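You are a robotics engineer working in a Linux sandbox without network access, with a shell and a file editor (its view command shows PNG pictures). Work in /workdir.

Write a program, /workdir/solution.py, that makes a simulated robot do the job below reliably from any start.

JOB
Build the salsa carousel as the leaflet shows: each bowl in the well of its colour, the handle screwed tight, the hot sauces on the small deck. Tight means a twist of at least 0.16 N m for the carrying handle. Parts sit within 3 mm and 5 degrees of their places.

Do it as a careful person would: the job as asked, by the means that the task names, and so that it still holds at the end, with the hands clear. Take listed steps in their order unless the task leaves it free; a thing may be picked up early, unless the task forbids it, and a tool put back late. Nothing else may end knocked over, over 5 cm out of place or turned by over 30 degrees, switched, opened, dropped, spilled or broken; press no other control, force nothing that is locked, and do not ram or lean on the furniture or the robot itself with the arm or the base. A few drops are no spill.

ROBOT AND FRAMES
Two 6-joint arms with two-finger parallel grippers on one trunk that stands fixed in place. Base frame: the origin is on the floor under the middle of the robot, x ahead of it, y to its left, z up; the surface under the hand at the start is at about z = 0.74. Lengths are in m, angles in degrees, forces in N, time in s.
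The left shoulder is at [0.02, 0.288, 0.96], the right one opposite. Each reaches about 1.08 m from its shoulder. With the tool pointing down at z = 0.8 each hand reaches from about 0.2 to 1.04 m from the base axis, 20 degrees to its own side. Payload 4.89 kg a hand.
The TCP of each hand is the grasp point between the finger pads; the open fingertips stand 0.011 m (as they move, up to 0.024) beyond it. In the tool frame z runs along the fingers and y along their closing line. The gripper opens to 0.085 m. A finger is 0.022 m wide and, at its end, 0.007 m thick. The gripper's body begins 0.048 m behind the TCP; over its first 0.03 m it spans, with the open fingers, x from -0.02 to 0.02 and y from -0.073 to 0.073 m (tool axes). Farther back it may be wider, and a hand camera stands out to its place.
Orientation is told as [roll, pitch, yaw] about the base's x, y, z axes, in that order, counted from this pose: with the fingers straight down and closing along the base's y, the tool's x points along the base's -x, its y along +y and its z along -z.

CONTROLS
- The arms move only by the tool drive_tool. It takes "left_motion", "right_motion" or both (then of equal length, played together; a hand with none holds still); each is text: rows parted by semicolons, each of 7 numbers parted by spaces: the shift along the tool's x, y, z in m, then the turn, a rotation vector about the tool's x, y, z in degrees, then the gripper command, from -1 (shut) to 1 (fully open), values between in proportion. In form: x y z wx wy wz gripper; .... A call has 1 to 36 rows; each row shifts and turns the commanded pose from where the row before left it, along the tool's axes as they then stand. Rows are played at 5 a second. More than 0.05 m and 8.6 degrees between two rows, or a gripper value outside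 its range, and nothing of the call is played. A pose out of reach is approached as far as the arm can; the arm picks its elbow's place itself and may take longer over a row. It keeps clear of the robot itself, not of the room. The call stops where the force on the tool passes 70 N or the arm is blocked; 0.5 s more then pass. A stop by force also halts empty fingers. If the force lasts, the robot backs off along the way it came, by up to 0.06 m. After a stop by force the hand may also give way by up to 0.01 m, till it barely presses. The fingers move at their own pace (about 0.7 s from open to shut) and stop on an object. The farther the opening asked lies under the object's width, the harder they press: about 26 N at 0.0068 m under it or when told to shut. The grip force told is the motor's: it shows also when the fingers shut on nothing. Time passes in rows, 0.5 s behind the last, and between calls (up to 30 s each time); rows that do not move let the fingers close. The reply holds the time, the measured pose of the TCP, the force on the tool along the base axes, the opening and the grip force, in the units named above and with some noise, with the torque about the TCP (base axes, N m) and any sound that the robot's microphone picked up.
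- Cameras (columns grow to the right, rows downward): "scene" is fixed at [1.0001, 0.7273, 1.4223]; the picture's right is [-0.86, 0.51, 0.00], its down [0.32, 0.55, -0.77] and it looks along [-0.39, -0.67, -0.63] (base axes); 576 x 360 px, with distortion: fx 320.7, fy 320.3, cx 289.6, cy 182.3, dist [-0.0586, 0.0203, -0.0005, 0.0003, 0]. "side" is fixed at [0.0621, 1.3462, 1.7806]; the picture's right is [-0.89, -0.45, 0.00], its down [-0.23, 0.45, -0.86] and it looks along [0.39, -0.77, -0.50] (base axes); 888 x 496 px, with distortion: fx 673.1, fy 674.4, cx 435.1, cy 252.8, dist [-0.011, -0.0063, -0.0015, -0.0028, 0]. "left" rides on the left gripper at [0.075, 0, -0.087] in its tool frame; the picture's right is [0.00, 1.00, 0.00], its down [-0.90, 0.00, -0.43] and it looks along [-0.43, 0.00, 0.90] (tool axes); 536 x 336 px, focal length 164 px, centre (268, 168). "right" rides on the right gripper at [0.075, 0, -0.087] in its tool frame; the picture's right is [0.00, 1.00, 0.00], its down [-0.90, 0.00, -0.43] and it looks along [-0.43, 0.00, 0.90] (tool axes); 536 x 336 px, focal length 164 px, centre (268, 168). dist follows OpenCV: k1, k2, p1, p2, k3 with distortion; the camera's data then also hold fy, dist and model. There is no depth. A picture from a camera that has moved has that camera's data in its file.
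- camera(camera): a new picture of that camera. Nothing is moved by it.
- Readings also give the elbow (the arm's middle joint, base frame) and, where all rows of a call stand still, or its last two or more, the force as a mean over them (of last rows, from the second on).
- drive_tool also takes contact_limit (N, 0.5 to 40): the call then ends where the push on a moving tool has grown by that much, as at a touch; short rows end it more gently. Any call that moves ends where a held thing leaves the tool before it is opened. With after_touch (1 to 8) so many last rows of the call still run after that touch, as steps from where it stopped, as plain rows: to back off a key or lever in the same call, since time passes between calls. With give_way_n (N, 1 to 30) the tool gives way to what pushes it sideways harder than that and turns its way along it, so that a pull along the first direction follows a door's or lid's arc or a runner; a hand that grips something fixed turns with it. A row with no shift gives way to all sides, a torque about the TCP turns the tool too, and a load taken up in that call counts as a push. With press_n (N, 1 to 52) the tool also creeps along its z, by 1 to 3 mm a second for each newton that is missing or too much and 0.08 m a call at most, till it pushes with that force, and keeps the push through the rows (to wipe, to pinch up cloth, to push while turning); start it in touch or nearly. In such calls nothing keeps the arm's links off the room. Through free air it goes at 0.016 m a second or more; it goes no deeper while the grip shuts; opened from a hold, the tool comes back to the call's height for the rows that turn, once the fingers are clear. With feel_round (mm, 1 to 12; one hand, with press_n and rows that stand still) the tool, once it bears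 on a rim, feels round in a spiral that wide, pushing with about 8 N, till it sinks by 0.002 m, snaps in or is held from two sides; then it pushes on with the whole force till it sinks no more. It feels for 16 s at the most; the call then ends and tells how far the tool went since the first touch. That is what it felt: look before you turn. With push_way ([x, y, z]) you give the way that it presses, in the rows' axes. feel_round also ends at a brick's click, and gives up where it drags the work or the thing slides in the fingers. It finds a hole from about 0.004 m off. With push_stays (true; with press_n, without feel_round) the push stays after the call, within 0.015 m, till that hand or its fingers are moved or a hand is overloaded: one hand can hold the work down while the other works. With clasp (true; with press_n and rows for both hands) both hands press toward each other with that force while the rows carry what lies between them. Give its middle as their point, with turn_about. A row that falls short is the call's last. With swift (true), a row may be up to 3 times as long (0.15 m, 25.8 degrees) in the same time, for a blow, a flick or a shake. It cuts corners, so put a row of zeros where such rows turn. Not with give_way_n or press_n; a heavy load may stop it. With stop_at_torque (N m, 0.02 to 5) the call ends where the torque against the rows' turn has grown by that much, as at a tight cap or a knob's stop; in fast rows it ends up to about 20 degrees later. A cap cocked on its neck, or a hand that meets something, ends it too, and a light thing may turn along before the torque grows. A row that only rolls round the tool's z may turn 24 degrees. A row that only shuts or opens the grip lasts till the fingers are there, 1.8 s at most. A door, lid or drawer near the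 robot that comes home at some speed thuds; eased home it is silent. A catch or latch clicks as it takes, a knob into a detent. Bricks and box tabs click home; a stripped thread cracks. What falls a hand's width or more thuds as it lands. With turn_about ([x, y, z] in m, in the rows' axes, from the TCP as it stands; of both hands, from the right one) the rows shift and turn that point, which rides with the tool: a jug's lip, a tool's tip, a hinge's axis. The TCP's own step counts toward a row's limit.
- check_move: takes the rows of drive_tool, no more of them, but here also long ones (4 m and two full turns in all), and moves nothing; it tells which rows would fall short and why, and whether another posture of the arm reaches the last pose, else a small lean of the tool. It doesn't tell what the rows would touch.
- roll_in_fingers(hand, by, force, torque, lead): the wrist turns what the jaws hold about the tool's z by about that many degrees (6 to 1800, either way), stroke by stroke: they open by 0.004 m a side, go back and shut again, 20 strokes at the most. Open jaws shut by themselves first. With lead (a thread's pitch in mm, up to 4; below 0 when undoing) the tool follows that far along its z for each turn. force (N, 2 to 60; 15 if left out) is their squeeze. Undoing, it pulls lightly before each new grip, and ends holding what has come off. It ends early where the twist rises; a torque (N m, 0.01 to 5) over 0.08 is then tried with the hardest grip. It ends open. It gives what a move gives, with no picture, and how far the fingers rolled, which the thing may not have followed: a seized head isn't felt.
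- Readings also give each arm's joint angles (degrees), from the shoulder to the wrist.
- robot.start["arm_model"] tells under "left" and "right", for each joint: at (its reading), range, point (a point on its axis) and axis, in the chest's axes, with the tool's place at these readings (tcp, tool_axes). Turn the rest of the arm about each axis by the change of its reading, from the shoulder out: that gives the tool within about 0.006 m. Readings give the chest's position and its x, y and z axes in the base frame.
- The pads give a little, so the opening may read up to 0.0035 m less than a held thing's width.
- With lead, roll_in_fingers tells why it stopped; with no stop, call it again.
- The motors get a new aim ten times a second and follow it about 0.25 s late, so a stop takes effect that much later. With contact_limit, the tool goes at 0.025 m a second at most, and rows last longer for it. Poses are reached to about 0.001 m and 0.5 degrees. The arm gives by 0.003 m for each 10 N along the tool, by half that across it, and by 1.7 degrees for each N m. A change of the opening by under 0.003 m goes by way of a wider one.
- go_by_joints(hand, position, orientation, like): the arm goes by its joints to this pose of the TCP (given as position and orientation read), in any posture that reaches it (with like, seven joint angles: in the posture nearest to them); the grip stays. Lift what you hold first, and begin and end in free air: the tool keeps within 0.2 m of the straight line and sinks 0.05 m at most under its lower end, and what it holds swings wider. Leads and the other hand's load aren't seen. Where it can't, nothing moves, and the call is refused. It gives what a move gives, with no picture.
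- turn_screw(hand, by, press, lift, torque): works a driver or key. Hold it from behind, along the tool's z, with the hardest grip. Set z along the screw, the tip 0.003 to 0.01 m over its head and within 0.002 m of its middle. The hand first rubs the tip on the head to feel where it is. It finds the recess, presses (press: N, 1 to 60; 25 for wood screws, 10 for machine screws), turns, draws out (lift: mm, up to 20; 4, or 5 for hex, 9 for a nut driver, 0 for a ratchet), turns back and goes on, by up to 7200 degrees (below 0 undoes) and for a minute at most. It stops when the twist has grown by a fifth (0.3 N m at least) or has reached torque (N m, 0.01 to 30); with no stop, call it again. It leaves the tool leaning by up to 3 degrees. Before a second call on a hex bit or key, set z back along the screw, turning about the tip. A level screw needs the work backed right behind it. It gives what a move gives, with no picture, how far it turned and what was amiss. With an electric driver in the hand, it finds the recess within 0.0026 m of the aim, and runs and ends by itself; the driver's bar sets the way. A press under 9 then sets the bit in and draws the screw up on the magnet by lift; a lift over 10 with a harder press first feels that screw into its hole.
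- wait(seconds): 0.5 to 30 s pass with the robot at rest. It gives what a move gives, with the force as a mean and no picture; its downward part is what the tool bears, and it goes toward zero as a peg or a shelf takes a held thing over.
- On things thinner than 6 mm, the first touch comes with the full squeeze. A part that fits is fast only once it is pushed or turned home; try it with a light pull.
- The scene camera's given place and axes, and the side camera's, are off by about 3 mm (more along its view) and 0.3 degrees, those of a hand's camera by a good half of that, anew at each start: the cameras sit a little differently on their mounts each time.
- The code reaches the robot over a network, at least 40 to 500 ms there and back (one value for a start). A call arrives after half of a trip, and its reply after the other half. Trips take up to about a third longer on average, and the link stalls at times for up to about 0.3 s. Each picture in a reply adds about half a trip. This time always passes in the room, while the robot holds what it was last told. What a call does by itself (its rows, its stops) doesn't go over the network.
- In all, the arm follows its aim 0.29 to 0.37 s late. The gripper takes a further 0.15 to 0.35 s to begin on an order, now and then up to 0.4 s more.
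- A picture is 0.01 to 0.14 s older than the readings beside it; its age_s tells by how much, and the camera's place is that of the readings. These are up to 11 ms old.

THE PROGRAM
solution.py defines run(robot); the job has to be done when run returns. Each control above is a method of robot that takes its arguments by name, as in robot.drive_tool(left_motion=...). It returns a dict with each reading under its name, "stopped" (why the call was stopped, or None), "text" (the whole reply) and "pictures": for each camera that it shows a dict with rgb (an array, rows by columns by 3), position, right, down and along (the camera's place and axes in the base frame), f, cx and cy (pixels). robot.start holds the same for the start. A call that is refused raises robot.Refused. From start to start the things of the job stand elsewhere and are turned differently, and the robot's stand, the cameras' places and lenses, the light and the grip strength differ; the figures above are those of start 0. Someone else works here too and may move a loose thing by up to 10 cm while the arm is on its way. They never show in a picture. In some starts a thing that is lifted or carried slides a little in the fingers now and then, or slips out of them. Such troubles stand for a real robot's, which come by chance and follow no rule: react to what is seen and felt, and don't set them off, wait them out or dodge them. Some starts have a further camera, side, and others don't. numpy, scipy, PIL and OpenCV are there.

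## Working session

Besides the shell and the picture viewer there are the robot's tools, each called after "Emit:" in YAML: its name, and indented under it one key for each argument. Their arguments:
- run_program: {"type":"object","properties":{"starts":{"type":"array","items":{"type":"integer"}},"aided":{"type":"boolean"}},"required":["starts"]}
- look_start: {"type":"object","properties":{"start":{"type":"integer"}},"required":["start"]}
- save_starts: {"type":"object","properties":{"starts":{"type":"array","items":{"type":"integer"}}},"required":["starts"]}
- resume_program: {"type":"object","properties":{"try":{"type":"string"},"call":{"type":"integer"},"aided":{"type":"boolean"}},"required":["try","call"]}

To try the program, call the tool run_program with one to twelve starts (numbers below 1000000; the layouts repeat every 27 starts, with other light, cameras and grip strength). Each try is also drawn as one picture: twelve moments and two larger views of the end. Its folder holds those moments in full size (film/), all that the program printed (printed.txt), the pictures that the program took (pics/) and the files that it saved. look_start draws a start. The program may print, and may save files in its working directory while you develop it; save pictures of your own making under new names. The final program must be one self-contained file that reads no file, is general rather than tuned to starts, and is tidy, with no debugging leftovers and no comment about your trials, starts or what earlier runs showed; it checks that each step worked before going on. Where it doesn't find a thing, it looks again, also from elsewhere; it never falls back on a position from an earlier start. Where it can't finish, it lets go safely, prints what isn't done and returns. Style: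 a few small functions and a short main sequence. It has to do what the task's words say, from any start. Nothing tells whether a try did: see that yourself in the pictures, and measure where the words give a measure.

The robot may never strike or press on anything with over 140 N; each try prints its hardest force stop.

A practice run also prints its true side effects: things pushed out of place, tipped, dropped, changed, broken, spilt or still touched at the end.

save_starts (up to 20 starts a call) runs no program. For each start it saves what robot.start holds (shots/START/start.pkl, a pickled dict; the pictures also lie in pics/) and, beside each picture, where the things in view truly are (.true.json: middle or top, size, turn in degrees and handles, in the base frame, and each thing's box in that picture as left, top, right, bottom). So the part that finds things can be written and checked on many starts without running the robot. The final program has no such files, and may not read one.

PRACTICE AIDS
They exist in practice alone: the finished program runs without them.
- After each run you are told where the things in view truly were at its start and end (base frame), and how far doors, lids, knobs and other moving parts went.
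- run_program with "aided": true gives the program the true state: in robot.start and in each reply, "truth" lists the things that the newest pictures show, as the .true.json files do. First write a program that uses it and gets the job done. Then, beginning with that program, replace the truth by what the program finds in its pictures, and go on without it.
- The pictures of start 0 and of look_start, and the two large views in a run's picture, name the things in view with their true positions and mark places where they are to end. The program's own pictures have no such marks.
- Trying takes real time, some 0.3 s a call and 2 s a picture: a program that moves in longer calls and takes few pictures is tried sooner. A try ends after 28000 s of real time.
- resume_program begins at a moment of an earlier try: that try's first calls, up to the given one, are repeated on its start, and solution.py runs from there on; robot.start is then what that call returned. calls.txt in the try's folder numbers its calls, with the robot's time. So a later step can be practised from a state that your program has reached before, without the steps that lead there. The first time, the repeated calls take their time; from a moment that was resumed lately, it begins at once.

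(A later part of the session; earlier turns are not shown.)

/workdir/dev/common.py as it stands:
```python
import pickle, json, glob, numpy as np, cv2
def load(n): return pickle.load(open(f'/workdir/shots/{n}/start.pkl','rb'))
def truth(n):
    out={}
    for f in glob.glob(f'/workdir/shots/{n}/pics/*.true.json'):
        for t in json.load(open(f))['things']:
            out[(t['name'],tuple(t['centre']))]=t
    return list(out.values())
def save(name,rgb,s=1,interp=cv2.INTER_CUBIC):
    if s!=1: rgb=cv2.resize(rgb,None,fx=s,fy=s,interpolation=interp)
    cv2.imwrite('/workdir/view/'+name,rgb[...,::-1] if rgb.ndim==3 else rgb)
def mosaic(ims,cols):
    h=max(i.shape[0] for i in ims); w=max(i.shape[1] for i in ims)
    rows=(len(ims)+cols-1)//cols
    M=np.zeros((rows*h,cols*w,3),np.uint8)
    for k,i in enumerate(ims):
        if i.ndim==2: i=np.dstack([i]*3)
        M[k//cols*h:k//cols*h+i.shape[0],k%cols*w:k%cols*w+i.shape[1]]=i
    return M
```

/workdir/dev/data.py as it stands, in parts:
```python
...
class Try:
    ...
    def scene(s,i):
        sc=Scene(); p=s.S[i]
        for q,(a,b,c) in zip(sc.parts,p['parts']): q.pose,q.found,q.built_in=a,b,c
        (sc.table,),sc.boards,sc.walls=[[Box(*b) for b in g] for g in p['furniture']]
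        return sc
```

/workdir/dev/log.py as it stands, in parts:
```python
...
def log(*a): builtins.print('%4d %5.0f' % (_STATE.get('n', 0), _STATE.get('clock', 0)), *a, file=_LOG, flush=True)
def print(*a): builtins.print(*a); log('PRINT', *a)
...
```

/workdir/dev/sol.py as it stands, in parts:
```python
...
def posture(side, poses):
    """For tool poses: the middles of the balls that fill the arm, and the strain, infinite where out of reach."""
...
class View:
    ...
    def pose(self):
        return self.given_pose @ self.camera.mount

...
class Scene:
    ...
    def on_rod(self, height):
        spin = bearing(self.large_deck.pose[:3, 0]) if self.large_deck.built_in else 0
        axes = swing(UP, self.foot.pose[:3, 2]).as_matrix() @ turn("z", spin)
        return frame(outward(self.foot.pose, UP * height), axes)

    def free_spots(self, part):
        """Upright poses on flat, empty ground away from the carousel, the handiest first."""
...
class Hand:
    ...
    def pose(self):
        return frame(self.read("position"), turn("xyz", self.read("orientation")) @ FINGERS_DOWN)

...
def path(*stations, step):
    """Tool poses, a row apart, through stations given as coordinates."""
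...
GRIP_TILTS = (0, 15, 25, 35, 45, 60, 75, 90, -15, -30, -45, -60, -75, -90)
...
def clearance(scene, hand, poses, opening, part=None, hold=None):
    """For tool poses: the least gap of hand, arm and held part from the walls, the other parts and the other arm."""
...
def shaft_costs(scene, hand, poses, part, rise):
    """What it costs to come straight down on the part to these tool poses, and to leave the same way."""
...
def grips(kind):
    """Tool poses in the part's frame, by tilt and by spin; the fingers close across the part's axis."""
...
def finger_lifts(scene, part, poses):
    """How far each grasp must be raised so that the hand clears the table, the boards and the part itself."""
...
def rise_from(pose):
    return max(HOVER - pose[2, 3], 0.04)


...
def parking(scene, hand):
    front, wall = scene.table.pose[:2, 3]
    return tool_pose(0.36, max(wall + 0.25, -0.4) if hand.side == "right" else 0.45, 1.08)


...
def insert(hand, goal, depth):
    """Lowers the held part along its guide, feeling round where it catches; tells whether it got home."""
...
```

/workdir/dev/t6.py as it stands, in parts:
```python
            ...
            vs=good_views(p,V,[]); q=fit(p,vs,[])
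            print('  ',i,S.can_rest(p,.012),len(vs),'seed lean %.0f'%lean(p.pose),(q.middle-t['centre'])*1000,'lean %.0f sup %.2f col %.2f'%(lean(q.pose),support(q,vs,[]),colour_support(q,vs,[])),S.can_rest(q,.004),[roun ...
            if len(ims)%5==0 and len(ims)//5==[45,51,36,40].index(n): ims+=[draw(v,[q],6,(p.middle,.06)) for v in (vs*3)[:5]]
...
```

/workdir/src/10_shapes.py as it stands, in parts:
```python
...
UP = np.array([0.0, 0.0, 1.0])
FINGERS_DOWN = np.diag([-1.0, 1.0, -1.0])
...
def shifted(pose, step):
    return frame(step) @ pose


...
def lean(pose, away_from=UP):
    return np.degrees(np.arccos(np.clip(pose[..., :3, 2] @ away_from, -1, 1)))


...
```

```bash
cd /workdir && grep -n "PRINT" runs/014_start2/log.txt | head -3 | cut -c1-100; awk '/PICK_UP large/{f=1} f' runs/014_start2/log.txt | grep -v picture | head -42 | cut -c1-260
```

```text
129: 128   232 PRINT Trying again: the hot sauce or a thing near it has been moved.
207: 199   348 PRINT Trying again: the large deck slipped out of the fingers.
536: 492   922 PRINT Trying again: the left arm found no way out of the work.
 180   313 PICK_UP large deck
 182   318   l drive 15x 571mm  [ 359.9  449.6 1078.8] [-0.1  0.   0.2] F [-0.3 -0.3 -0.2] Tz -0.01 w 0.0853 0.0  
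 184   321   r drive 10x 338mm  [ 360.5 -401.2 1080.5] [ 0.1 -0.1  0. ] F [ 1.  -1.3  0.2] Tz 0.01 w 0.0853 0.1  
 186   325   l drive 12x 469mm  [770.6 261.9 950.3] [  0.  -44.8   6.1] F [-0.5  0.4  0.9] Tz 0.02 w 0.0853 0.1  
 187   325     fit large deck      [776.3 264.2 749.5] lean 0.0 TRUE err [ 0.3  0.2 -0.5] tilt 0 moved [-0.  -0.2 -0. ] sup 0.79 1 views
 188   333   l drive 26x 125mm {'contact_limit': 4} [768.2 264.  822.7] [ -0.1 -45.1   6.1] F [0.3 0.5 0.8] Tz -0.01 w 0.0564 0.1  
 189   333     fit large deck      [777.3 264.4 749.5] lean 0.0 TRUE err [ 1.3  0.4 -0.5] tilt 0 moved [ 0.9  0.2 -0. ] sup 0.80 1 views
 190   334   l drive 1x 3mm  [770.5 264.1 824.4] [ -0.1 -45.1   6.1] F [ 0.5 -0.5  0.2] Tz -0.02 w 0.0564 0.0  
 191   335   l drive 1x 1mm  [771.  263.4 825.8] [ -0.1 -45.1   6.1] F [ 0.6 -1.6 -0.4] Tz 0.01 w 0.0564 0.1  
 192   336   l drive 1x 1mm  [769.3 263.7 824.6] [ -0.1 -45.1   6.1] F [-0.8  0.7  0. ] Tz -0.02 w 0.0564 0.1  
 193   337   l drive 1x 1mm  [770.  263.  825.4] [  0.  -45.1   6.6] F [0.4 0.1 0.3] Tz 0.03 w 0.0564 0.1  
 194   338   l drive 1x 1mm  [769.9 262.8 825.4] [ -0.1 -45.1   6.1] F [-0.6 -0.2 -0.3] Tz -0.03 w 0.0564 0.0  
 195   340   l drive 1x 1mm  [771.1 263.2 824.6] [  0.  -45.1   6.1] F [ 0.2 -0.1 -0.1] Tz 0.03 w 0.0564 0.1  
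 196   342   l drive 7x 35mm {'contact_limit': 4} [771.  264.  791.3] [  0.2 -44.6   5.9] F [0.4 0.2 0.3] Tz 0.02 w 0.0564 0.1  
 197   344   l drive 1x 0mm  [770.9 264.  791.3] [  0.1 -44.6   6. ] F [0.1 1.  0.3] Tz -0.1 w 0.0403 26.7  
 198   346   l drive 5x 20mm  [770.7 264.8 810.2] [  0.1 -44.5   6. ] F [-0.1 -0.5 -4.1] Tz 0.02 w 0.0403 27.0  
 199   348   l drive 8x 157mm  [772.  266.1 920.1] [  0.1 -44.7   6. ] F [ 0.   0.9 -0.6] Tz 0.0 w 0.0 21.8 stopped in row 8 (left hand): the held thing left the tool; the commanded pose is now the measured one {'stopped in row 8 (left hand)': 'the held thing 
 199   348 PRINT Trying again: the large deck slipped out of the fingers.
 199   348 RECOVER
 200   350   l drive 2x 29mm  [771.1 264.1 949.6] [  0.1 -44.7   6. ] F [ 0.1 -0.3  0.5] Tz 0.03 w 0.0 21.6  
 201   352   l drive 1x 0mm  [771.  264.  949.6] [  0.1 -44.7   6. ] F [ 0.2 -0.7 -0.9] Tz -0.01 w 0.0855 0.1  
 202   353   r drive 1x 0mm  [ 360.4 -401.3 1080.5] [ 0.1 -0.1  0. ] F [-0.7 -0.1 -0.1] Tz 0.01 w 0.0853 0.0  
 203   354   r drive 1x 0mm  [ 360.4 -401.3 1080.5] [ 0.  -0.1  0. ] F [-0.7 -0.2  0.2] Tz -0.01 w 0.0853 0.1  
 203   354 LOCATE foot large deck small deck blue bowl yellow bowl green bowl red bowl hot sauce hot sauce hot sauce carrying handle spacer tube bearing ring
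 203   354 INSPECT left
 205   356   l drive 3x 59mm  [728.4 268.  989.8] [  0.  -35.3  -0.1] F [ 0.2 -0.5  0.4] Tz -0.04 w 0.0855 0.0  
 208   359   l drive 10x 141mm  [843.4 346.2 971.5] [-31.3 -16.6 -25.2] F [ 0.6  0.  -0.9] Tz 0.0 w 0.0855 0.0  
 211   366   l drive 24x 146mm  [779.7 216.6 990.1] [  0.2 -35.   89.7] F [ 0.1 -0.7 -0.2] Tz -0.03 w 0.0855 0.0  
 214   369   l drive 10x 150mm  [797.  364.2 970.4] [ 20.    0.2 120.1] F [ 0.1 -0.5  0.2] Tz 0.03 w 0.0855 0.0  
 215   369   search large deck      [775.  264.6 749.4] lean 0.0 TRUE err [-0.   0.6 -0.6] tilt 0
 215   369 PICK_UP large deck
 217   376   l drive 18x 459mm  [ 359.3  452.4 1082.5] [0.2 0.  0. ] F [-0.3 -0.4  0.5] Tz -0.02 w 0.0855 0.1  
 219   380   l drive 12x 470mm  [766.8 259.  944. ] [  0.2 -44.9   6.1] F [ 0.  -0.1  0. ] Tz -0.02 w 0.0855 0.0  
 220   380     fit large deck      [775.5 264.5 749.4] lean 0.0 TRUE err [ 0.5  0.5 -0.6] tilt 0 moved [ 0.5 -0.1 -0. ] sup 0.81 1 views
 221   386   l drive 24x 119mm {'contact_limit': 4} [771.  265.7 827.1] [  0.2 -45.    6.2] F [0.4 0.8 0.6] Tz -0.01 w 0.0568 0.1  
 222   386     fit large deck      [775.8 264.7 749.4] lean 0.0 TRUE err [ 0.8  0.7 -0.6] tilt 0 moved [ 0.3  0.2 -0. ] sup 0.80 1 views
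 223   388   l drive 1x 3mm  [768.9 265.6 824.2] [ -0.4 -45.2   6.1] F [-0.1  1.   0. ] Tz 0.0 w 0.0568 0.1  
 224   389   l drive 1x 1mm  [768.6 264.  824.5] [ -0.1 -44.5   6.4] F [-0.3 -0.7  0.6] Tz -0.01 w 0.0568 0.2  
 225   390   l drive 1x 0mm  [768.5 263.9 824.5] [  0.2 -44.9   5.6] F [0.  0.7 0.1] Tz 0.0 w 0.0568 0.1  
 226   391   l drive 1x 0mm  [769.5 264.5 824.3] [ -0.4 -45.1   6.6] F [-0.5  0.  -0.3] Tz 0.04 w 0.0568 0.0  
 227   392   l drive 1x 1mm  [768.6 263.9 825.5] [  0.2 -45.    6.2] F [-0.4 -0.1 -0.1] Tz 0.01 w 0.0568 0.1  
 228   394   l drive 8x 36mm {'contact_limit': 4} [768.7 263.5 789.7] [  0.2 -44.9   6.2] F [ 0.4  0.  -0.3] Tz -0.02 w 0.0568 0.1  
```

```bash
cd /workdir && cat > dev/lg.sh <<'E'
#!/bin/bash
# lg.sh run from to : compact log between call numbers
awk -v a=$2 -v b=$3 '$1>=a && $1<=b' /workdir/runs/$1/log.txt | grep -v "drive 1x [0-3]mm  .*] Tz [-0-9.]* w [0-9.]* [0-9.]*  $" | sed -e 's/the force on the tool changed.*/TOUCH/; s/; the commanded pose.*//; s/stopped in row//; s/ (\(left\|right\) hand)//; s/{.contact_limit.: \([0-9.]*\)}/cl\1/; s/LOCATE.*/LOCATE/; s/  */ /g' | grep -v "${4:-zzzz}" | cut -c1-${W:-200}
E
chmod +x dev/lg.sh; grep -n "TIGHTEN" runs/014_start11/log.txt; dev/lg.sh 014_start11 515 560 picture; W=420 dev/lg.sh 014_start11 540 560 picture | grep roll_
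```

```text
577: 521   903 TIGHTEN
 515 898 r drive 1x 2mm cl4 [640.3 74.3 997.8] [ 1.5 15.3 -58.9] F [0. 0.2 1.9] Tz 0.02 w 0.0319 30.6 1: TOUCH
 517 901 r drive 5x 45mm [ 640.1 75.3 1043. ] [ 1.5 15.3 -58.9] F [ 0.7 0. -0.4] Tz -0.02 w 0.0481 0.1 
 521 903 fit small deck [639.3 76.6 860.3] lean 0.6 TRUE err [0.4 0.6 0.3] tilt 0 moved [ 0.2 0.1 -0.2] sup 0.70 2 views
 521 903 fit carrying handle [639.6 75.4 902.6] lean 0.7 TRUE err [-0.1 -0.1 -0.3] tilt 0 moved [ 0.4 -1.3 -0.6] sup 0.65 2 views
 521 903 LOCATE
 521 903 TIGHTEN
 523 909 r drive 18x 632mm [ 359.7 -335.8 1081.2] [0.1 0. 0. ] F [-0.1 -0.8 -0.2] Tz -0.01 w 0.0849 0.0 
 525 913 l drive 16x 207mm [ 639.2 76.5 1034.5] [ 0.1 0. -14.3] F [ 0.5 0.8 -0.3] Tz 0.01 w 0.0478 0.1 
 526 914 l drive 1x 4mm [ 639.5 76. 1030.8] [ 0.1 0.1 -14.3] F [0.2 0.2 0.3] Tz 0.0 w 0.0478 0.1 
 530 919 l drive 8x 35mm cl4 [640.5 74.5 994.7] [ 0.1 0. -14.2] F [ 0. -0.1 0.3] Tz 0.02 w 0.0478 0.0 
 535 994 l roll_ 1x 0mm {'hand': 'left', 'by': 1080, 'force': 15, 'torque': 0.3, 'lead': 1.25} [639.7 76.4 991.2] [ 0.1 -0.1 -174.5] F [ 0. -0.7 1.2] Tz 0.0 w 0.0469 0.0 {'fingers rolled': 1060.0, 'st
 536 1061 l roll_ 1x 0mm {'hand': 'left', 'by': 1080, 'force': 15, 'torque': 0.3, 'lead': 1.25} [639.5 76.4 988.7] [ 0.1 0. -174.2] F [-1.9 -0.1 -0.8] Tz 0.01 w 0.046 0.1 {'fingers rolled': 900.0, 'st
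 537 1098 l roll_ 1x 0mm {'hand': 'left', 'by': 1080, 'force': 15, 'torque': 0.3, 'lead': 1.25} [639.8 76.4 988.7] [ -0.2 -0.5 -32. ] F [ 0. -0.1 0.5] Tz -0.02 w 0.0464 0.0 the twist at the wrist rose
 539 1101 l drive 5x 45mm [ 639.2 76.7 1032.5] [ -0.2 -0.5 -32. ] F [-0.1 0.1 -0.3] Tz 0.0 w 0.0626 0.0 
 541 1104 INSPECT left
 543 1106 l drive 5x 127mm [ 582.8 38.3 1141.1] [ 19.3 -29.8 -35.2] F [-0.1 0.7 0.6] Tz -0.02 w 0.0852 0.0 
 546 1109 l drive 7x 171mm [ 706.8 156.2 1122.3] [-31.3 -16.5 -25.3] F [ 0. -0.4 0.3] Tz 0.02 w 0.0852 0.1 
 547 1109 fit carrying handle [638.9 76.8 895.4] lean 0.1 TRUE err [-1. 0.7 -0.4] tilt 0 moved [-1. 0.1 1.1] sup 0.74 2 views
 547 1109 LOCATE
 547 1109 PICK_UP hot sauce
 549 1113 l drive 12x 456mm [ 357.1 451. 1079.3] [-0.1 -0.2 0.3] F [ 1. -0.6 -1.2] Tz 0.0 w 0.0852 0.1 
 551 1118 l drive 19x 197mm [495.5 401. 949.3] [ -0.1 -15.3 134.9] F [-0.3 0.2 0.4] Tz 0.01 w 0.0852 0.1 
 552 1118 fit hot sauce [494.2 402.8 749.7] lean 0.0 TRUE err [ 0.2 -0.2 -0.3] tilt 0 moved [ 0.4 -0.6 0. ] sup 0.74 1 views
 553 1123 l drive 22x 108mm cl4 [495.9 400.9 840.1] [ 0.2 -14.9 134.9] F [0.1 0.4 0.2] Tz -0.02 w 0.0465 0.0 
 554 1123 fit hot sauce [494.4 402.9 749.7] lean 0.0 TRUE err [ 0.4 -0.1 -0.3] tilt 0 moved [ 0.2 0.1 -0. ] sup 0.77 1 views
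 555 1126 l drive 7x 34mm cl4 [497.4 401.2 806. ] [ 0.2 -14.9 134.9] F [0. 0. 1.2] Tz 0.02 w 0.0465 0.1 
 557 1129 l drive 5x 20mm [496.9 401.1 826. ] [ 0.2 -14.9 134.9] F [ 0.1 -0.1 -0.9] Tz -0.02 w 0.0298 29.7 
 558 1132 l drive 8x 155mm [495.6 399.7 981.3] [ 0.2 -14.9 134.9] F [-0.3 -0.3 -0.5] Tz 0.0 w 0.0298 29.5 
 558 1132 SET_DOWN left
 560 1138 l drive 25x 318mm [599.5 98.4 980.5] [ 0.2 -15. -29.6] F [ 0.4 0.1 -1.2] Tz 0.0 w 0.0298 29.9 
 560 1138 INSPECT right
```

```bash
cd /workdir && dev/lg.sh 014_start2 120 128;  W=400 dev/lg.sh 014_start2 486 493; grep -v "drive\|picture" runs/014_start30/log.txt | awk '/PICK_UP small/{f=1} f' | head -22 | cut -c1-150
```

```text
 120 219 picture 35 right
 121 219 picture 36 left
 121 219 fit foot [643.5 -18.1 739.4] lean 0.4 TRUE err [-0.8 1.4 -0.2] tilt 0 moved [-3.5 -2.5 -0. ] sup 0.72 2 views
 121 219 fit bearing ring [642.9 -18.8 763.6] lean 0.9 TRUE err [-0.1 0.1 -0.4] tilt 0 moved [ 1.2 -4.6 1.1] sup 0.79 2 views
 121 219 LOCATE
 121 219 LOCATE
 121 219 SET_ASIDE hot sauce
 121 219 PICK_UP hot sauce
 123 224 l drive 11x 424mm [ 359.5 452.4 1081.1] [-0.3 -0.2 0.1] F [-1. -0.1 -0.1] Tz -0.01 w 0.0853 0.1 
 125 228 r drive 18x 490mm [ 357.4 -398. 1079.2] [ 0. -0.2 -0.2] F [0.1 0.4 0. ] Tz -0.02 w 0.0852 0.2 
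 127 232 r drive 11x 405mm [ 639.4 -135. 948.1] [ 0.1 0.1 75.2] F [ 0.3 -0.8 0.8] Tz -0.03 w 0.0852 0.1 
 128 232 picture 37 right
 128 232 fit hot sauce [ 638.7 -132.7 739.6] lean 0.0 TRUE err [ 1.7 4.3 -0.4] tilt 0 moved [ 1.5 4. -0. ] sup 0.29 1 views
 128 232 PRINT Trying again: the hot sauce or a thing near it has been moved.
 128 232 RECOVER
 487 913 l drive 22x 672mm [ 530.2 -140.5 964.8] [ 46. 22.5 -110. ] F [-0.7 -0.1 -0.5] Tz 0.0 w 0.0852 0.2 
 488 913 picture 99 left
 489 913 picture 100 right
 489 913 fit red bowl [695. -74. 928.4] lean 2.2 TRUE err [-0.4 0.7 0.6] tilt 1 moved [-0.7 0.7 1.9] sup 0.63 2 views
 489 913 fit large deck [641.2 -17.8 773.1] lean 0.0 TRUE err [ 1.2 0.2 -0.9] tilt 0 moved [ 0.3 0.6 -0. ] sup 0.62 2 views
 489 913 INSERT right
 490 916 r drive 1x 4mm [695.1 -70. 965.7] [ -1. -16.9 1.7] F [-0.1 0.2 -0.7] Tz 0.01 w 0.0574 26.9 
 491 920 r drive 26x 130mm cl4 [696.4 -70.7 888.6] [ -0.7 -17.3 2.2] F [-0.7 0.3 -0.9] Tz 0.01 w 0.0574 27.0 {'right hand out of reach, approached as far as the arm can': 'row 16 (row 16: the arm would meet the other arm; short by 0.004 m and 0.0 degrees)'}
 492 922 r drive 4x 74mm [696. -72.2 960.7] [ -0.5 -17. 2.1] F [ 0.2 -0.1 0.8] Tz -0.02 w 0.0574 27.4 
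 492 922 PRINT Trying again: the left arm found no way out of the work.
 492 922 RECOVER
 850  1483 PICK_UP small deck
 857  1494     fit small deck      [ 717.2 -248.1  750.4] lean 0.0 TRUE err [ 0.2 -0.1  0.4] tilt 0 moved [-0.  -0.2 -0. ] sup 0.81 1 views
 859  1500     fit small deck      [ 717.2 -248.2  750.4] lean 0.0 TRUE err [ 0.2 -0.2  0.4] tilt 0 moved [ 0.  -0.1 -0. ] sup 0.81 1 views
 869  1514 SET_DOWN right
 871  1516 INSPECT left
 878  1524     fit small deck      [714.4 -31.2 928.5] lean 1.6 TRUE err [0.8 0.1 0.5] tilt 2 moved [ 0.6 -0.4 -0.2] sup 0.72 3 views
 878  1524     fit large deck      [710.3 -32.  773. ] lean 0.7 TRUE err [ 0.5 -0.1 -1. ] tilt 0 moved [-0.8 -0.3 -0.1] sup 0.52 2 views
 878  1524 INSERT right
 893  1547     fit large deck      [710.2 -32.6 773. ] lean 0.0 TRUE err [ 0.2 -0.6 -1. ] tilt 0 moved [-0.2 -0.5  0. ] sup 0.49 1 views
 893  1547     fit small deck      [711.6 -32.9 860.4] lean 0.1 TRUE err [0.6 0.  0.4] tilt 0 moved [ 0.3 -0.  -0.1] sup 0.72 2 views
 893  1547 LOCATE foot large deck small deck blue bowl yellow bowl green bowl red bowl hot sauce hot sauce hot sauce carrying handle spacer tube beari
 893  1547 PICK_UP small deck
 900  1560     fit small deck      [711.8 -32.4 860.4] lean 0.0 TRUE err [0.8 0.6 0.4] tilt 0 moved [ 0.1  0.5 -0. ] sup 0.74 1 views
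 902  1563     fit small deck      [711.5 -32.4 860.4] lean 0.0 TRUE err [0.5 0.6 0.4] tilt 0 moved [-0.3  0.  -0. ] sup 0.75 1 views
 912  1575 SET_DOWN right
 914  1576 INSPECT left
 921  1585     fit small deck      [713.3 -30.  928.2] lean 1.6 TRUE err [0.6 0.4 1.2] tilt 2 moved [-0.  -0.1  0.1] sup 0.69 3 views
 921  1585     fit large deck      [710.1 -31.7 773.7] lean 1.1 TRUE err [ 0.4  0.3 -0.3] tilt 0 moved [-0.2  0.9  0.7] sup 0.46 2 views
 921  1585 INSERT right
 933  1606     fit large deck      [710.  -31.9 773.7] lean 1.1 TRUE err [ 0.3  0.1 -0.3] tilt 0 moved [-0.1 -0.3  0. ] sup 0.48 1 views
 933  1606     fit small deck      [710.9 -32.2 860.5] lean 0.3 TRUE err [-0.2  0.8  0.5] tilt 0 moved [ 0.5  0.2 -0.5] sup 0.71 2 views
 933  1606 LOCATE foot large deck small deck blue bowl yellow bowl green bowl red bowl hot sauce hot sauce hot sauce carrying handle spacer tube beari
```

```bash
cd /workdir && grep roll_ runs/014_start11/log.txt | sed 's/.*Tz//' ; ls runs | tr '\n' ' '; grep -l "roll_in" runs/*/calls.txt
```

```text
 0.0 w 0.0469 0.0  {'fingers rolled': 1060.0, 'strokes': 7}
 0.01 w 0.046 0.1  {'fingers rolled': 900.0, 'strokes': 6}
 -0.02 w 0.0464 0.0 the twist at the wrist rose to the torque asked for {'fingers rolled': 205.0, 'strokes': 4}
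003_start1 004_start1 005_start2 006_start2 007_start28 007_start30 007_start32 007_start35 007_start36 007_start37 007_start40 007_start44 007_start45 007_start46 007_start49 007_start51 008_start11 009_start11 010_start11 011_start11 012_start40 012_start44 013_start11 013_start2 013_start30 013_start44 014_start11 014_start2 014_start30 014_start44 # notes (dev only)
runs/010_start11/calls.txt
runs/011_start11/calls.txt
runs/014_start11/calls.txt
```

```bash
cd /workdir && grep -i -n "roll\|twist\|handle" runs/011_start11/printed.txt | cut -c1-260 | head -30; grep -n "roll_in" runs/014_start11/calls.txt | cut -c1-300; ls runs/014_start11; python3 - <<'E'
import sys; sys.path.insert(0,'dev')
from data import *
T=Try('014_start11')
for i,s in enumerate(T.S):
    if 505<s['n']<560: print(i,s['n'],[(t['name'][:5],t['centre'],t['yaw'],t['tilt'],t.get('foot_top_z')) for t in s['truth'] if 'handle' in t['name'] or 'small' in t['name']])
E
```

```text
535:535 993.6 s roll_in_fingers
536:536 1061.2 s roll_in_fingers
537:537 1097.8 s roll_in_fingers
calls.txt
film
film.png
log.txt
pics
printed.txt
shots.pkl
solution.py
104 520 [('small', [0.639, 0.076, 0.877], -120.0, 0, [0.86, 0.894]), ('carry', [0.64, 0.076, 0.951], 8.0, 0, [0.902, 0.999])]
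105 521 [('small', [0.639, 0.076, 0.877], -120.0, 0, [0.86, 0.894]), ('carry', [0.64, 0.076, 0.951], 8.0, 0, [0.902, 0.999])]
106 544 [('small', [0.639, 0.076, 0.877], -120.0, 0, [0.86, 0.894]), ('carry', [0.64, 0.076, 0.944], 11.0, 0, [0.895, 0.992])]
107 547 [('small', [0.639, 0.076, 0.877], -120.0, 0, [0.86, 0.894]), ('carry', [0.64, 0.076, 0.944], 11.0, 0, [0.895, 0.992])]
108 552 [('small', [0.639, 0.076, 0.877], -120.0, 0, [0.86, 0.894]), ('carry', [0.64, 0.076, 0.944], 11.0, 0, [0.895, 0.992])]
109 554 [('small', [0.639, 0.076, 0.877], -120.0, 0, [0.86, 0.894]), ('carry', [0.64, 0.076, 0.944], 11.0, 0, [0.895, 0.992])]
```

```bash
cd /workdir && ls runs/010_start11 runs/011_start11; cat runs/011_start11/printed.txt | cut -c1-300 | tail -30; grep -h -i "roll\|twist" runs/01[01]_start11/log.txt | cut -c1-330 | head -30; grep -n -A25 "roll_in" runs/011_start11/solution.py | head -60
```

```text
runs/010_start11:
calls.txt
film
film.png
pics
printed.txt
solution.py

runs/011_start11:
calls.txt
film
film.png
pics
printed.txt
shots.pkl
solution.py
[30.8, 39.6, 0.0, 58.1, 96.7, 91.1, 45.0] [-1.4, -0.1, -14.2]
-17.2 [0.62, 0.6, 0.52] [-31.0, -157.0, -178.0] []
-21.6 [0.49, 0.38, 0.5] [-31.0, -157.0, -179.0] []
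-25.5 [0.43, 0.4, 0.34] [-32.0, -157.0, -179.0] []
-29.8 [0.31, 0.29, 0.24] [-32.0, -157.0, -179.0] []
-33.8 [0.16, 0.09, 0.1] [-32.0, -157.0, -179.0] []
-38.0 [0.26, 0.22, 0.17] [-32.0, -157.0, -179.0] []
-42.0 [0.26, 0.19, 0.24] [-32.0, -157.0, -179.0] []
-45.5 [0.49, 0.48, 0.51] [-32.0, -157.0, -179.0] []
PICK bottle
l t=502.0 [0.5362, 0.2747, 0.8084] err [0.7, 0.8, -0.7, 0.0, 0.0, 0.0] F [0.9, -0.5, -0.2] T [0.0, -0.02, 0.01] w 0.056 0.0 
l t=504.0 [0.5358, 0.2745, 0.8084] err [0.3, 0.6, -0.7, 0.0, 0.0, 0.0] F [-0.16, -0.11, -0.09] T [-0.01, 0.06, 0.01] w 0.0302 29.6 
l t=506.5 [0.5365, 0.2741, 0.8383] err [1.0, 0.2, -0.8, 0.0, 0.0, 0.0] F [-0.19, -0.12, -0.64] T [0.0, 0.02, -0.02] w 0.0302 30.1 
   TRUE [([0.54, 0.27, 0.828], 0, [0.78, 0.876], 108.0), ([0.494, 0.403, 0.798], 0, [0.75, 0.846], -129.0), ([0.463, 0.103, 0.788], 0, [0.74, 0.836], 75.0)]
   TRUE [([0.626, 0.118, 0.927], 0, [0.879, 0.975], 86.0), ([0.494, 0.403, 0.798], 0, [0.75, 0.846], -129.0), ([0.463, 0.103, 0.788], 0, [0.74, 0.836], 75.0)]
   want [0.62619856 0.11758171 0.864     ]
  stopped: stopped in row 5 (left hand): the force on the tool changed by as much
l t=519.7 [0.6242, 0.122, 0.9227] err [0.6, -0.9, 5.6, -0.2, 0.1, 0.0] F [0.5, -0.2, 0.8] T [-0.02, -0.02, -0.01] w 0.0302 29.8 
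l t=521.3 [0.6242, 0.122, 0.9227] err [0.0, 0.0, 0.0, 0.0, 0.0, 0.0] F [0.05, -0.43, 0.15] T [0.01, -0.01, -0.01] w 0.0302 29.7 
   TRUE [([0.626, 0.117, 0.912], 0, [0.864, 0.961], 86.0), ([0.494, 0.403, 0.798], 0, [0.75, 0.846], -129.0), ([0.463, 0.103, 0.788], 0, [0.74, 0.836], 75.0)]
   TRUE [([0.626, 0.118, 0.912], 2, [0.863, 0.96], 86.0), ([0.494, 0.403, 0.798], 0, [0.75, 0.846], -129.0), ([0.463, 0.103, 0.788], 0, [0.74, 0.836], 75.0)]grep: runs/01[01]_start11/log.txt: No such file or directory
```

```bash
cd /workdir && grep -v "^ *$" runs/010_start11/printed.txt | tail -42 | cut -c1-240; head -8 runs/011_start11/printed.txt | cut -c1-200; sed -n '/def run/,$p' runs/011_start11/solution.py | head -24 | cut -c1-220
```

```text
r t=266.8 [0.6428, 0.0774, 0.9969] err [0.0, 0.0, 0.0, 0.0, 0.0, 0.0] F [-0.03, 0.12, 0.15] T [-0.03, -0.02, 0.0] w 0.0498 0.1 
r t=269.9 [0.6428, 0.0774, 0.9969] err [0.0, 0.0, 0.0, 0.0, 0.0, 0.0] F [0.06, -0.13, -0.13] T [-0.04, 0.0, 0.03] w 0.0498 0.0 
   [('carousel f', [0.643, 0.077, 0.823], 38.0, 0), ('large deck', [0.643, 0.077, 0.792], -31.0, 0), ('small deck', [0.643, 0.078, 0.877], -156.0, 0), ('carrying h', [0.643, 0.077, 0.951], -178.0, 0)]
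clock: 291.5 | right_position: [0.6429, 0.077, 0.9957] | right_ft_force: [-1.0, 0.2, 0.3] | right_mean force: [-0.19, -0.12, -0.24] | right_ft_torque: [-0.02, 0.0, 0.02] | right_width: 0.0473 | fingers rolled: 360.0 | strokes: 3 33
   [('carousel f', [0.643, 0.077, 0.823], 38.0, 0), ('large deck', [0.643, 0.077, 0.792], -31.0, 0), ('small deck', [0.643, 0.078, 0.877], -156.0, 0), ('carrying h', [0.643, 0.077, 0.95], -178.0, 0)]
clock: 322.3 | right_position: [0.6431, 0.0769, 0.9946] | right_ft_force: [-0.1, 0.4, 0.3] | right_mean force: [-0.02, -0.12, 0.01] | right_ft_torque: [0.01, -0.01, 0.02] | right_width: 0.0473 | fingers rolled: 360.0 | strokes: 3 42
   [('carousel f', [0.643, 0.077, 0.823], 38.0, 0), ('large deck', [0.643, 0.077, 0.792], -31.0, 0), ('small deck', [0.643, 0.078, 0.877], -156.0, 0), ('carrying h', [0.643, 0.077, 0.949], -178.0, 0)]
clock: 352.8 | right_position: [0.6431, 0.076, 0.9942] | right_ft_force: [-0.3, -0.4, 0.4] | right_mean force: [-0.25, 0.03, -0.02] | right_ft_torque: [-0.01, -0.01, 0.0] | right_width: 0.0473 | fingers rolled: 360.0 | strokes: 3 42
   [('carousel f', [0.643, 0.077, 0.823], 38.0, 0), ('large deck', [0.643, 0.077, 0.792], -31.0, 0), ('small deck', [0.643, 0.078, 0.877], -156.0, 0), ('carrying h', [0.643, 0.077, 0.947], -178.0, 0)]
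clock: 383.0 | right_position: [0.6428, 0.0769, 0.9937] | right_ft_force: [-0.1, -0.1, 0.2] | right_mean force: [-0.24, -0.14, 0.03] | right_ft_torque: [0.01, -0.01, 0.01] | right_width: 0.0473 | fingers rolled: 360.0 | strokes: 3 41
   [('carousel f', [0.643, 0.077, 0.823], 38.0, 0), ('large deck', [0.643, 0.077, 0.792], -31.0, 0), ('small deck', [0.643, 0.078, 0.877], -156.0, 0), ('carrying h', [0.643, 0.077, 0.946], -178.0, 0)]
clock: 413.9 | right_position: [0.643, 0.0765, 0.9928] | right_ft_force: [0.0, 0.2, 0.1] | right_mean force: [0.17, 0.14, 0.1] | right_ft_torque: [-0.02, 0.01, 0.01] | right_width: 0.0473 | fingers rolled: 360.0 | strokes: 3 37
   [('carousel f', [0.643, 0.077, 0.823], 38.0, 0), ('large deck', [0.643, 0.077, 0.792], -31.0, 0), ('small deck', [0.643, 0.078, 0.877], -156.0, 0), ('carrying h', [0.643, 0.077, 0.945], -178.0, 0)]
clock: 452.2 | right_position: [0.6426, 0.0775, 0.9918] | right_ft_force: [0.1, 0.1, 0.7] | right_mean force: [0.1, -0.03, 0.06] | right_ft_torque: [0.03, 0.01, 0.03] | right_width: 0.047 | fingers rolled: 308.0 | strokes: 4 | stopped: the 
   [('carousel f', [0.643, 0.077, 0.823], 38.0, 0), ('large deck', [0.643, 0.077, 0.792], -31.0, 0), ('small deck', [0.643, 0.078, 0.877], -156.0, 0), ('carrying h', [0.643, 0.077, 0.943], -178.0, 0)]
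[30.8, 39.6, 0.0, 58.1, 96.7, 91.1, 45.0] [-1.4, -0.1, -14.2]
-17.2 [0.62, 0.6, 0.52] [-31.0, -157.0, -178.0] []
-21.6 [0.49, 0.38, 0.5] [-31.0, -157.0, -179.0] []
-25.5 [0.43, 0.4, 0.34] [-32.0, -157.0, -179.0] []
-29.8 [0.31, 0.29, 0.24] [-32.0, -157.0, -179.0] []
-33.8 [0.16, 0.09, 0.1] [-32.0, -157.0, -179.0] []
-38.0 [0.26, 0.22, 0.17] [-32.0, -157.0, -179.0] []
-42.0 [0.26, 0.19, 0.24] [-32.0, -157.0, -179.0] []
def run(robot):
    b=Bot(robot); R,L='right','left'; b.quiet=True
    LP=[0.42,0.48,1.1,0,0,0]; RP=[0.40,-0.3,1.12,0,0,0]
    def st():
        b.shot('scene'); return [(t['yaw']) for t in b.r['truth'] if t['name'] in('carousel foot','large deck','small deck','carrying handle')]
    print(b.r['right_joint angles'], b.r['right_orientation'])
    b.grip(R,0)
    for i in range(8):
        b.by(R,[0,0,0,0,0,-4],ang=2,hold=2); T=[b.r['right_ft_torque'][2]]+[robot.wait(seconds=0.5)['right_ft_torque'][2] for k in range(2)]
        print(b.r['right_orientation'][2],T,st(),[l for l in b.r['text'].split('\n') if 'sound' in l or 'heard' in l])
    b.grip(R,0.06); b.by(R,[0,0,0.08]); b.move(right=RP)
    def well(deck,r,a,z):
        def f():
            t=b.true(deck)[0]; A=np.radians(t['yaw']+a); return np.r_[t['centre'][:2]+r*np.array([np.cos(A),np.sin(A)]),0.74+z]
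        return f
    try:
        y=b.true('small')[0]['yaw']
        place(b,L,'bottle',pick(b,L,'bottle',0.03,0.032,30,-45),well('small',0.043,270,0.124),0.874,y+270-180,0.03)
    finally: b.dump()
```

```bash
cd /workdir && grep "PICK_UP\|SET_ASIDE" runs/014_start30/log.txt | awk '{printf "%s %s %s%s; ", $1,$3,$4,$5}'; echo; dev/lg.sh 014_start30 95 128 picture;  dev/lg.sh 014_start2 95 121 picture
```

```text
84 PICK_UP bearingring; 123 PICK_UP largedeck; 166 PICK_UP largedeck; 208 PICK_UP largedeck; 250 PICK_UP largedeck; 294 SET_ASIDE hotsauce; 294 PICK_UP hotsauce; 333 PICK_UP largedeck; 373 PICK_UP bluebowl; 411 PICK_UP yellowbowl; 448 PICK_UP yellowbowl; 489 PICK_UP yellowbowl; 533 PICK_UP yellowbowl; 600 PICK_UP greenbowl; 640 PICK_UP redbowl; 680 PICK_UP spacertube; 721 PICK_UP spacertube; 765 PICK_UP spacertube; 805 PICK_UP spacertube; 850 PICK_UP smalldeck; 893 PICK_UP smalldeck; 933 PICK_UP smalldeck; 974 PICK_UP smalldeck; 1014 PICK_UP smalldeck; 1054 PICK_UP smalldeck; 1091 PICK_UP smalldeck; 1132 PICK_UP smalldeck; 1179 PICK_UP smalldeck; 
 96 150 r drive 5x 20mm [ 871. -393.6 784.6] [ -0.2 -34.7 -0.1] F [-0.3 0.1 -0.5] Tz -0.01 w 0.0485 41.7 
 97 153 r drive 9x 166mm [ 870.4 -396.2 950.3] [ -0.2 -34.9 -0.1] F [-0.6 0.2 -0.3] Tz -0.01 w 0.0485 42.2 
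 97 153 SET_DOWN right
 99 157 r drive 16x 399mm [712.6 -29.6 947.9] [ -0.4 -34.7 -14.8] F [ 0.6 0.2 -0.3] Tz 0.0 w 0.0485 41.7 
 99 157 INSPECT left
 101 161 l drive 15x 565mm [ 787.2 84.9 1004.8] [ 0.3 19.8 59.9] F [ 0.6 -0.6 -0.8] Tz -0.01 w 0.0853 0.0 
 104 168 l drive 28x 1030mm [627.9 108.5 968.7] [-50.1 0. 60. ] F [ 0.9 0.1 -0.3] Tz -0.02 w 0.0853 0.0 
 106 168 fit bearing ring [718. -30.5 924.5] lean 0.8 TRUE err [ 0.1 0.4 -0.5] tilt 0 moved [-0.9 1.6 0.8] sup 0.69 3 views
 106 168 fit foot [719.3 -32.1 740.7] lean 0.7 TRUE err [ 1.3 -0.5 1.2] tilt 0 moved [ 0.1 -0.4 1. ] sup 0.68 3 views
 106 168 INSERT right
 108 171 r drive 3x 12mm cl4 [713.7 -31.5 937.8] [ -0.7 -35.8 -14.6] F [-0.5 -0.4 -0.2] Tz -0.02 w 0.0485 41.5 
 111 174 r drive 2x 9mm cl4 [714.6 -31.6 926.4] [ -0.4 -35.3 -14.8] F [-0.5 -0.3 0. ] Tz 0.01 w 0.0485 41.6 
 112 175 r drive 4x 15mm cl4 [714.5 -30.4 917.5] [ -0.5 -35.5 -14.9] F [ 0. -0.3 -0.1] Tz 0.02 w 0.0485 41.4 4: TOUCH
 113 188 r drive 2x 0mm {'press_n': 8, 'feel_round': 3, 'push_way': [0.580702955709888, 0.007104407970653406, 0.8140845193327204]} [714.3 -30.7 837.5] [ -0.4 -35.5 -15. ] F [ 1.1 -0.3 -0.5] Tz 0.03 w 
 114 189 r drive 4x 15mm cl4 [713.8 -31. 823.3] [ -0.4 -35.5 -15. ] F [ 0.4 0.3 -1. ] Tz 0.03 w 0.0485 41.6 
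 115 192 r drive 7x 30mm cl4 [714.6 -30.2 796.1] [ -0.4 -35.5 -15. ] F [0.2 0.2 0. ] Tz 0.0 w 0.0485 42.0 7: TOUCH
 116 209 r drive 2x 0mm {'press_n': 8, 'feel_round': 3, 'push_way': [0.5807029557098877, 0.005683552346196201, 0.8140956789361605]} [713.6 -30.3 788. ] [ -0.1 -36.2 -14.1] F [ 4.3 -1.4 7.9] Tz -0.04 w
 117 210 r drive 1x 1mm cl4 [713.5 -30.3 788. ] [ -0.1 -36.2 -14.1] F [4.8 0.5 8.9] Tz -0.04 w 0.0464 41.0 
 119 214 r drive 5x 45mm [711.7 -30.3 828.5] [ -0.6 -35.8 -13.3] F [-0.4 0.5 0.5] Tz 0.0 w 0.0625 0.0 
 120 215 r drive 6x 117mm [711.3 -28. 944.4] [ -0.7 -35.7 -13.2] F [-0.8 0.6 -0.1] Tz 0.01 w 0.0625 0.0 
 123 217 fit foot [717.8 -30.9 740.7] lean 0.0 TRUE err [0.8 0.1 1.2] tilt 0 moved [-2.5 1.6 -0. ] sup 0.74 2 views
 123 217 fit bearing ring [717.4 -31.5 763.9] lean 0.9 TRUE err [ 0.4 -0.5 -0.1] tilt 0 moved [-2.1 -0.3 -0. ] sup 0.85 2 views
 123 217 LOCATE
 123 217 LOCATE
 123 217 PICK_UP large deck
 125 221 l drive 14x 448mm [ 358.2 449.1 1080.3] [-0.3 -0.3 -0.1] F [ 0. 0.5 -0.6] Tz 0.03 w 0.0853 0.1 
 127 225 r drive 14x 529mm [ 360.3 -398.9 1078.7] [ 0.1 -0.3 -0.2] F [-0.5 -1. 0.6] Tz 0.01 w 0.0854 0.0 
 95 161 r drive 5x 20mm [ 732.2 -355.1 794.6] [ 0. -35. 120.3] F [-1. 1.3 -0.3] Tz -0.03 w 0.0494 26.8 
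 96 164 r drive 8x 156mm [ 733.8 -354.6 952.9] [ 0.1 -35. 120.3] F [ 0. 0.7 -0.6] Tz -0.01 w 0.0494 27.2 
 96 164 SET_DOWN right
 98 168 r drive 14x 343mm [649.6 -23.5 951.4] [ -0.5 -35.1 105.5] F [-0.1 -0.2 -0.7] Tz 0.0 w 0.0494 26.4 
 98 168 INSPECT left
 100 173 l drive 13x 509mm [ 708.4 82.2 1019. ] [-17.4 9.6 28.5] F [ 0. -0.1 -0.5] Tz 0.0 w 0.0853 0.0 
 103 176 l drive 5x 107mm [639. 149. 971.8] [-49.9 0.2 29.9] F [ 0.4 0.3 -0.3] Tz 0.0 w 0.0853 0.1 
 105 176 fit bearing ring [647.7 -17.5 925.6] lean 0.7 TRUE err [-0.4 0.5 -0.4] tilt 0 moved [0.7 0.1 0.7] sup 0.85 3 views
 105 176 fit foot [647.3 -15.9 739.4] lean 0.3 TRUE err [ 0. 0.3 -0.1] tilt 0 moved [-0.3 0.3 -0.7] sup 0.67 3 views
 105 176 INSERT right
 107 179 r drive 3x 14mm cl4 [649.2 -21.3 936.8] [ 0.2 -34.9 105.1] F [ 0.3 -0.1 0.4] Tz -0.01 w 0.0492 26.7 
 108 180 r drive 2x 9mm cl4 [648.7 -20.4 927.2] [ 0.4 -35.4 105. ] F [ 0.5 -0.4 -0.2] Tz -0.05 w 0.0492 27.0 
 109 182 r drive 4x 15mm cl4 [649.5 -22.3 911.6] [ 0.3 -34.9 105. ] F [-0.1 0. -0.5] Tz 0.0 w 0.0492 26.8 
 110 184 r drive 7x 30mm cl4 [649.4 -22.1 881.4] [ 0.3 -34.9 105. ] F [ 0.1 1.3 -0.6] Tz 0.03 w 0.0492 26.4 
 111 186 r drive 7x 30mm cl4 [648.6 -21.7 850.9] [ 0.6 -35. 105.3] F [ 0.1 0.7 -0.5] Tz -0.01 w 0.0492 26.5 
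 112 189 r drive 7x 30mm cl4 [649.1 -22. 821.9] [ 0.6 -35. 104.9] F [ 0.1 -0.2 -0.5] Tz 0.01 w 0.0492 26.6 
 113 190 r drive 7x 30mm cl4 [649.7 -21.5 807.7] [ 0.6 -35. 104.8] F [ 0.6 -0.4 -0.1] Tz -0.03 w 0.0492 26.6 6: TOUCH
 114 211 r drive 2x 0mm {'press_n': 8, 'feel_round': 3, 'push_way': [0.5735764363510462, -0.008577983366175712, 0.8191071296626613]} [643.7 -20.3 787.9] [ 0.1 -35. 104.2] F [-0.4 0.9 8.4] Tz 0.03 w 0.
 115 212 r drive 1x 1mm cl4 [643.7 -20.3 787.9] [ 0.1 -35. 104.2] F [-1.1 0.7 11.8] Tz 0.04 w 0.046 26.0 
 117 216 r drive 5x 45mm [642.2 -21.2 828.1] [ 0.6 -34.8 103.9] F [ 0.5 0.4 -0.1] Tz 0.0 w 0.0623 0.1 
 118 218 r drive 6x 118mm [642.7 -22.2 945.9] [ 0.6 -34.8 103.9] F [ 1. -0.6 -0.5] Tz 0.0 w 0.0623 0.1 
 121 219 fit foot [643.5 -18.1 739.4] lean 0.4 TRUE err [-0.8 1.4 -0.2] tilt 0 moved [-3.5 -2.5 -0. ] sup 0.72 2 views
 121 219 fit bearing ring [642.9 -18.8 763.6] lean 0.9 TRUE err [-0.1 0.1 -0.4] tilt 0 moved [ 1.2 -4.6 1.1] sup 0.79 2 views
 121 219 LOCATE
 121 219 LOCATE
 121 219 SET_ASIDE hot sauce
 121 219 PICK_UP hot sauce
```

```bash
cd /workdir/dev && export OMP_NUM_THREADS=1 OPENBLAS_NUM_THREADS=1 && cat >> data.py <<'E'

class FakeRobot:
    class Refused(Exception): pass
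    def check_move(s,**k): return {'text':'ok'}
def fake_hands(read):
    read=dict(read); l,r=H=Hand(FakeRobot(),'left',read),Hand(FakeRobot(),'right',read); l.other,r.other=r,l; return H
def put(h,pose):
    h.readings[h.side+'_position']=pose[:3,3]; h.readings[h.side+'_orientation']=Rotation.from_matrix(pose[:3,:3]@FINGERS_DOWN).as_euler('xyz',degrees=True)
E
tail -12 ../runs/014_start44/log.txt | cut -c1-250; python3 - <<'E'
from data import *
T=Try('014_start44'); sc=T.scene(-1); H=fake_hands(T.S[-1]['read'])
for h in H: put(h,parking(sc,h))
p=sc.spacer; print(p.pose, sc.table.pose[:3,3], sc.walls[1].pose[:3,3])
flat=grips(p.kind).reshape(-1,4,4); picks=p.pose@flat; L=finger_lifts(sc,p,picks)
for n in np.flatnonzero(np.isfinite(L)):
    P=shifted(picks[n],UP*L[n])[None]
    print(GRIP_TILTS[n//24],n%24*15,'lift %.0f'%(L[n]*1000),'lean %.0f'%lean(P[0],-UP),[ (round(float(posture(h.side,P)[1][0]),1),round(float(clearance(sc,h,P,.04,p)[0]*1000)),round(float(shaft_costs(sc,h,P,p,.185)[0]),1)) for h in H])
for goal in(sc.on_rod(.07),sc.free_spots(p)[0]):
  for h in H: print(goal[:3,3],shaft_costs(sc,h,goal@flat,p,rise_from(goal)).reshape(-1,24).min(1))
E
```

```text
 499   843 RECOVER
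 500   844   l drive 1x 0mm  [ 359.8  450.6 1080.4] [-0.2 -0.1 -0.2] F [-0.4 -0.4 -0.2] Tz 0.02 w 0.0851 0.1  
 501   845   l drive 1x 0mm  [ 359.9  450.6 1080.4] [-0.2 -0.1 -0.2] F [ 0.2 -0.4 -0.2] Tz 0.0 w 0.0851 0.1  
 502   846   r drive 1x 0mm  [ 357.5 -397.9 1080. ] [ 0.2 -0.1 -0.1] F [-0.1 -0.6 -0.2] Tz -0.02 w 0.0852 0.1  
 503   847   r drive 1x 0mm  [ 357.5 -397.9 1080. ] [ 0.2 -0.1 -0.2] F [-0.3  0.7  0.4] Tz 0.05 w 0.0852 0.1  
 503   847 RECOVER
 504   848   l drive 1x 0mm  [ 359.8  450.6 1080.4] [-0.2 -0.1 -0.2] F [ 0.2 -0.6 -0.7] Tz -0.05 w 0.0851 0.1  
 505   849   l drive 1x 0mm  [ 359.9  450.6 1080.4] [-0.2 -0.1 -0.2] F [0.6 0.1 0.3] Tz -0.02 w 0.0851 0.0  
 506   850   r drive 1x 0mm  [ 357.5 -397.9 1080. ] [ 0.2 -0.1 -0.1] F [0.3 0.5 0. ] Tz 0.0 w 0.0852 0.2  
 507   851   r drive 1x 0mm  [ 357.5 -397.9 1080. ] [ 0.2 -0.1 -0.1] F [ 0.3  0.3 -0.6] Tz 0.01 w 0.0852 0.1  
 507   851 PRINT Stopped, as the spacer tube could not be brought to its place. Not done: the spacer tube on the rod; the small deck on the rod; the carrying handle on the rod; the handle screwed tight; the hot sauce in the first well; the hot sauce 
 507   851 PRINT END calls 507 pics 95 real 1241 cpu 51
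[[ 0.    0.18  0.98  0.89]
 [-0.    0.98 -0.18 -0.35]
 [-1.   -0.    0.    0.75]
 [ 0.    0.    0.    1.  ]] [ 0.5  -0.73  0.74] [ 0.93 -0.27  0.74]
25 0 lift 6 lean 65 [(inf, -89, inf), (inf, 29, inf)]
35 0 lift 8 lean 55 [(inf, -78, inf), (inf, 27, inf)]
45 0 lift 8 lean 45 [(inf, -55, inf), (inf, 25, inf)]
60 0 lift 8 lean 30 [(inf, -48, inf), (inf, 21, inf)]
75 0 lift 8 lean 15 [(inf, 0, inf), (inf, 21, inf)]
90 0 lift 6 lean 0 [(inf, 29, inf), (0.9, 29, 3.4)]
90 15 lift 10 lean 15 [(inf, 44, inf), (0.6, 44, 2.6)]
90 345 lift 10 lean 15 [(inf, 12, inf), (1.5, 12, inf)]
-45 180 lift 8 lean 45 [(inf, -55, inf), (inf, 25, inf)]
-60 180 lift 8 lean 30 [(inf, -48, inf), (inf, 21, inf)]
-75 180 lift 8 lean 15 [(inf, 0, inf), (inf, 21, inf)]
-90 165 lift 10 lean 15 [(inf, 12, inf), (inf, 12, inf)]
-90 180 lift 6 lean 0 [(inf, 29, inf), (inf, 29, inf)]
-90 195 lift 10 lean 15 [(inf, 44, inf), (inf, 44, inf)]
[ 0.76 -0.09  0.81] [  inf   inf  5.69  3.75  4.35  5.6  15.48   inf   inf  4.55  5.15  7.38 11.77   inf]
[ 0.76 -0.09  0.81] [  inf   inf  5.55  3.79  4.53  5.83 35.07   inf   inf  4.15  5.12  7.53 12.21   inf]
[ 0.9  -0.41  0.74] [inf inf inf inf inf inf inf inf inf inf inf inf inf inf]
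[ 0.9  -0.41  0.74] [ 2.33  1.43  1.6   2.31  4.44 17.94   inf   inf  2.01  2.41  3.75  8.07   inf   inf]
```

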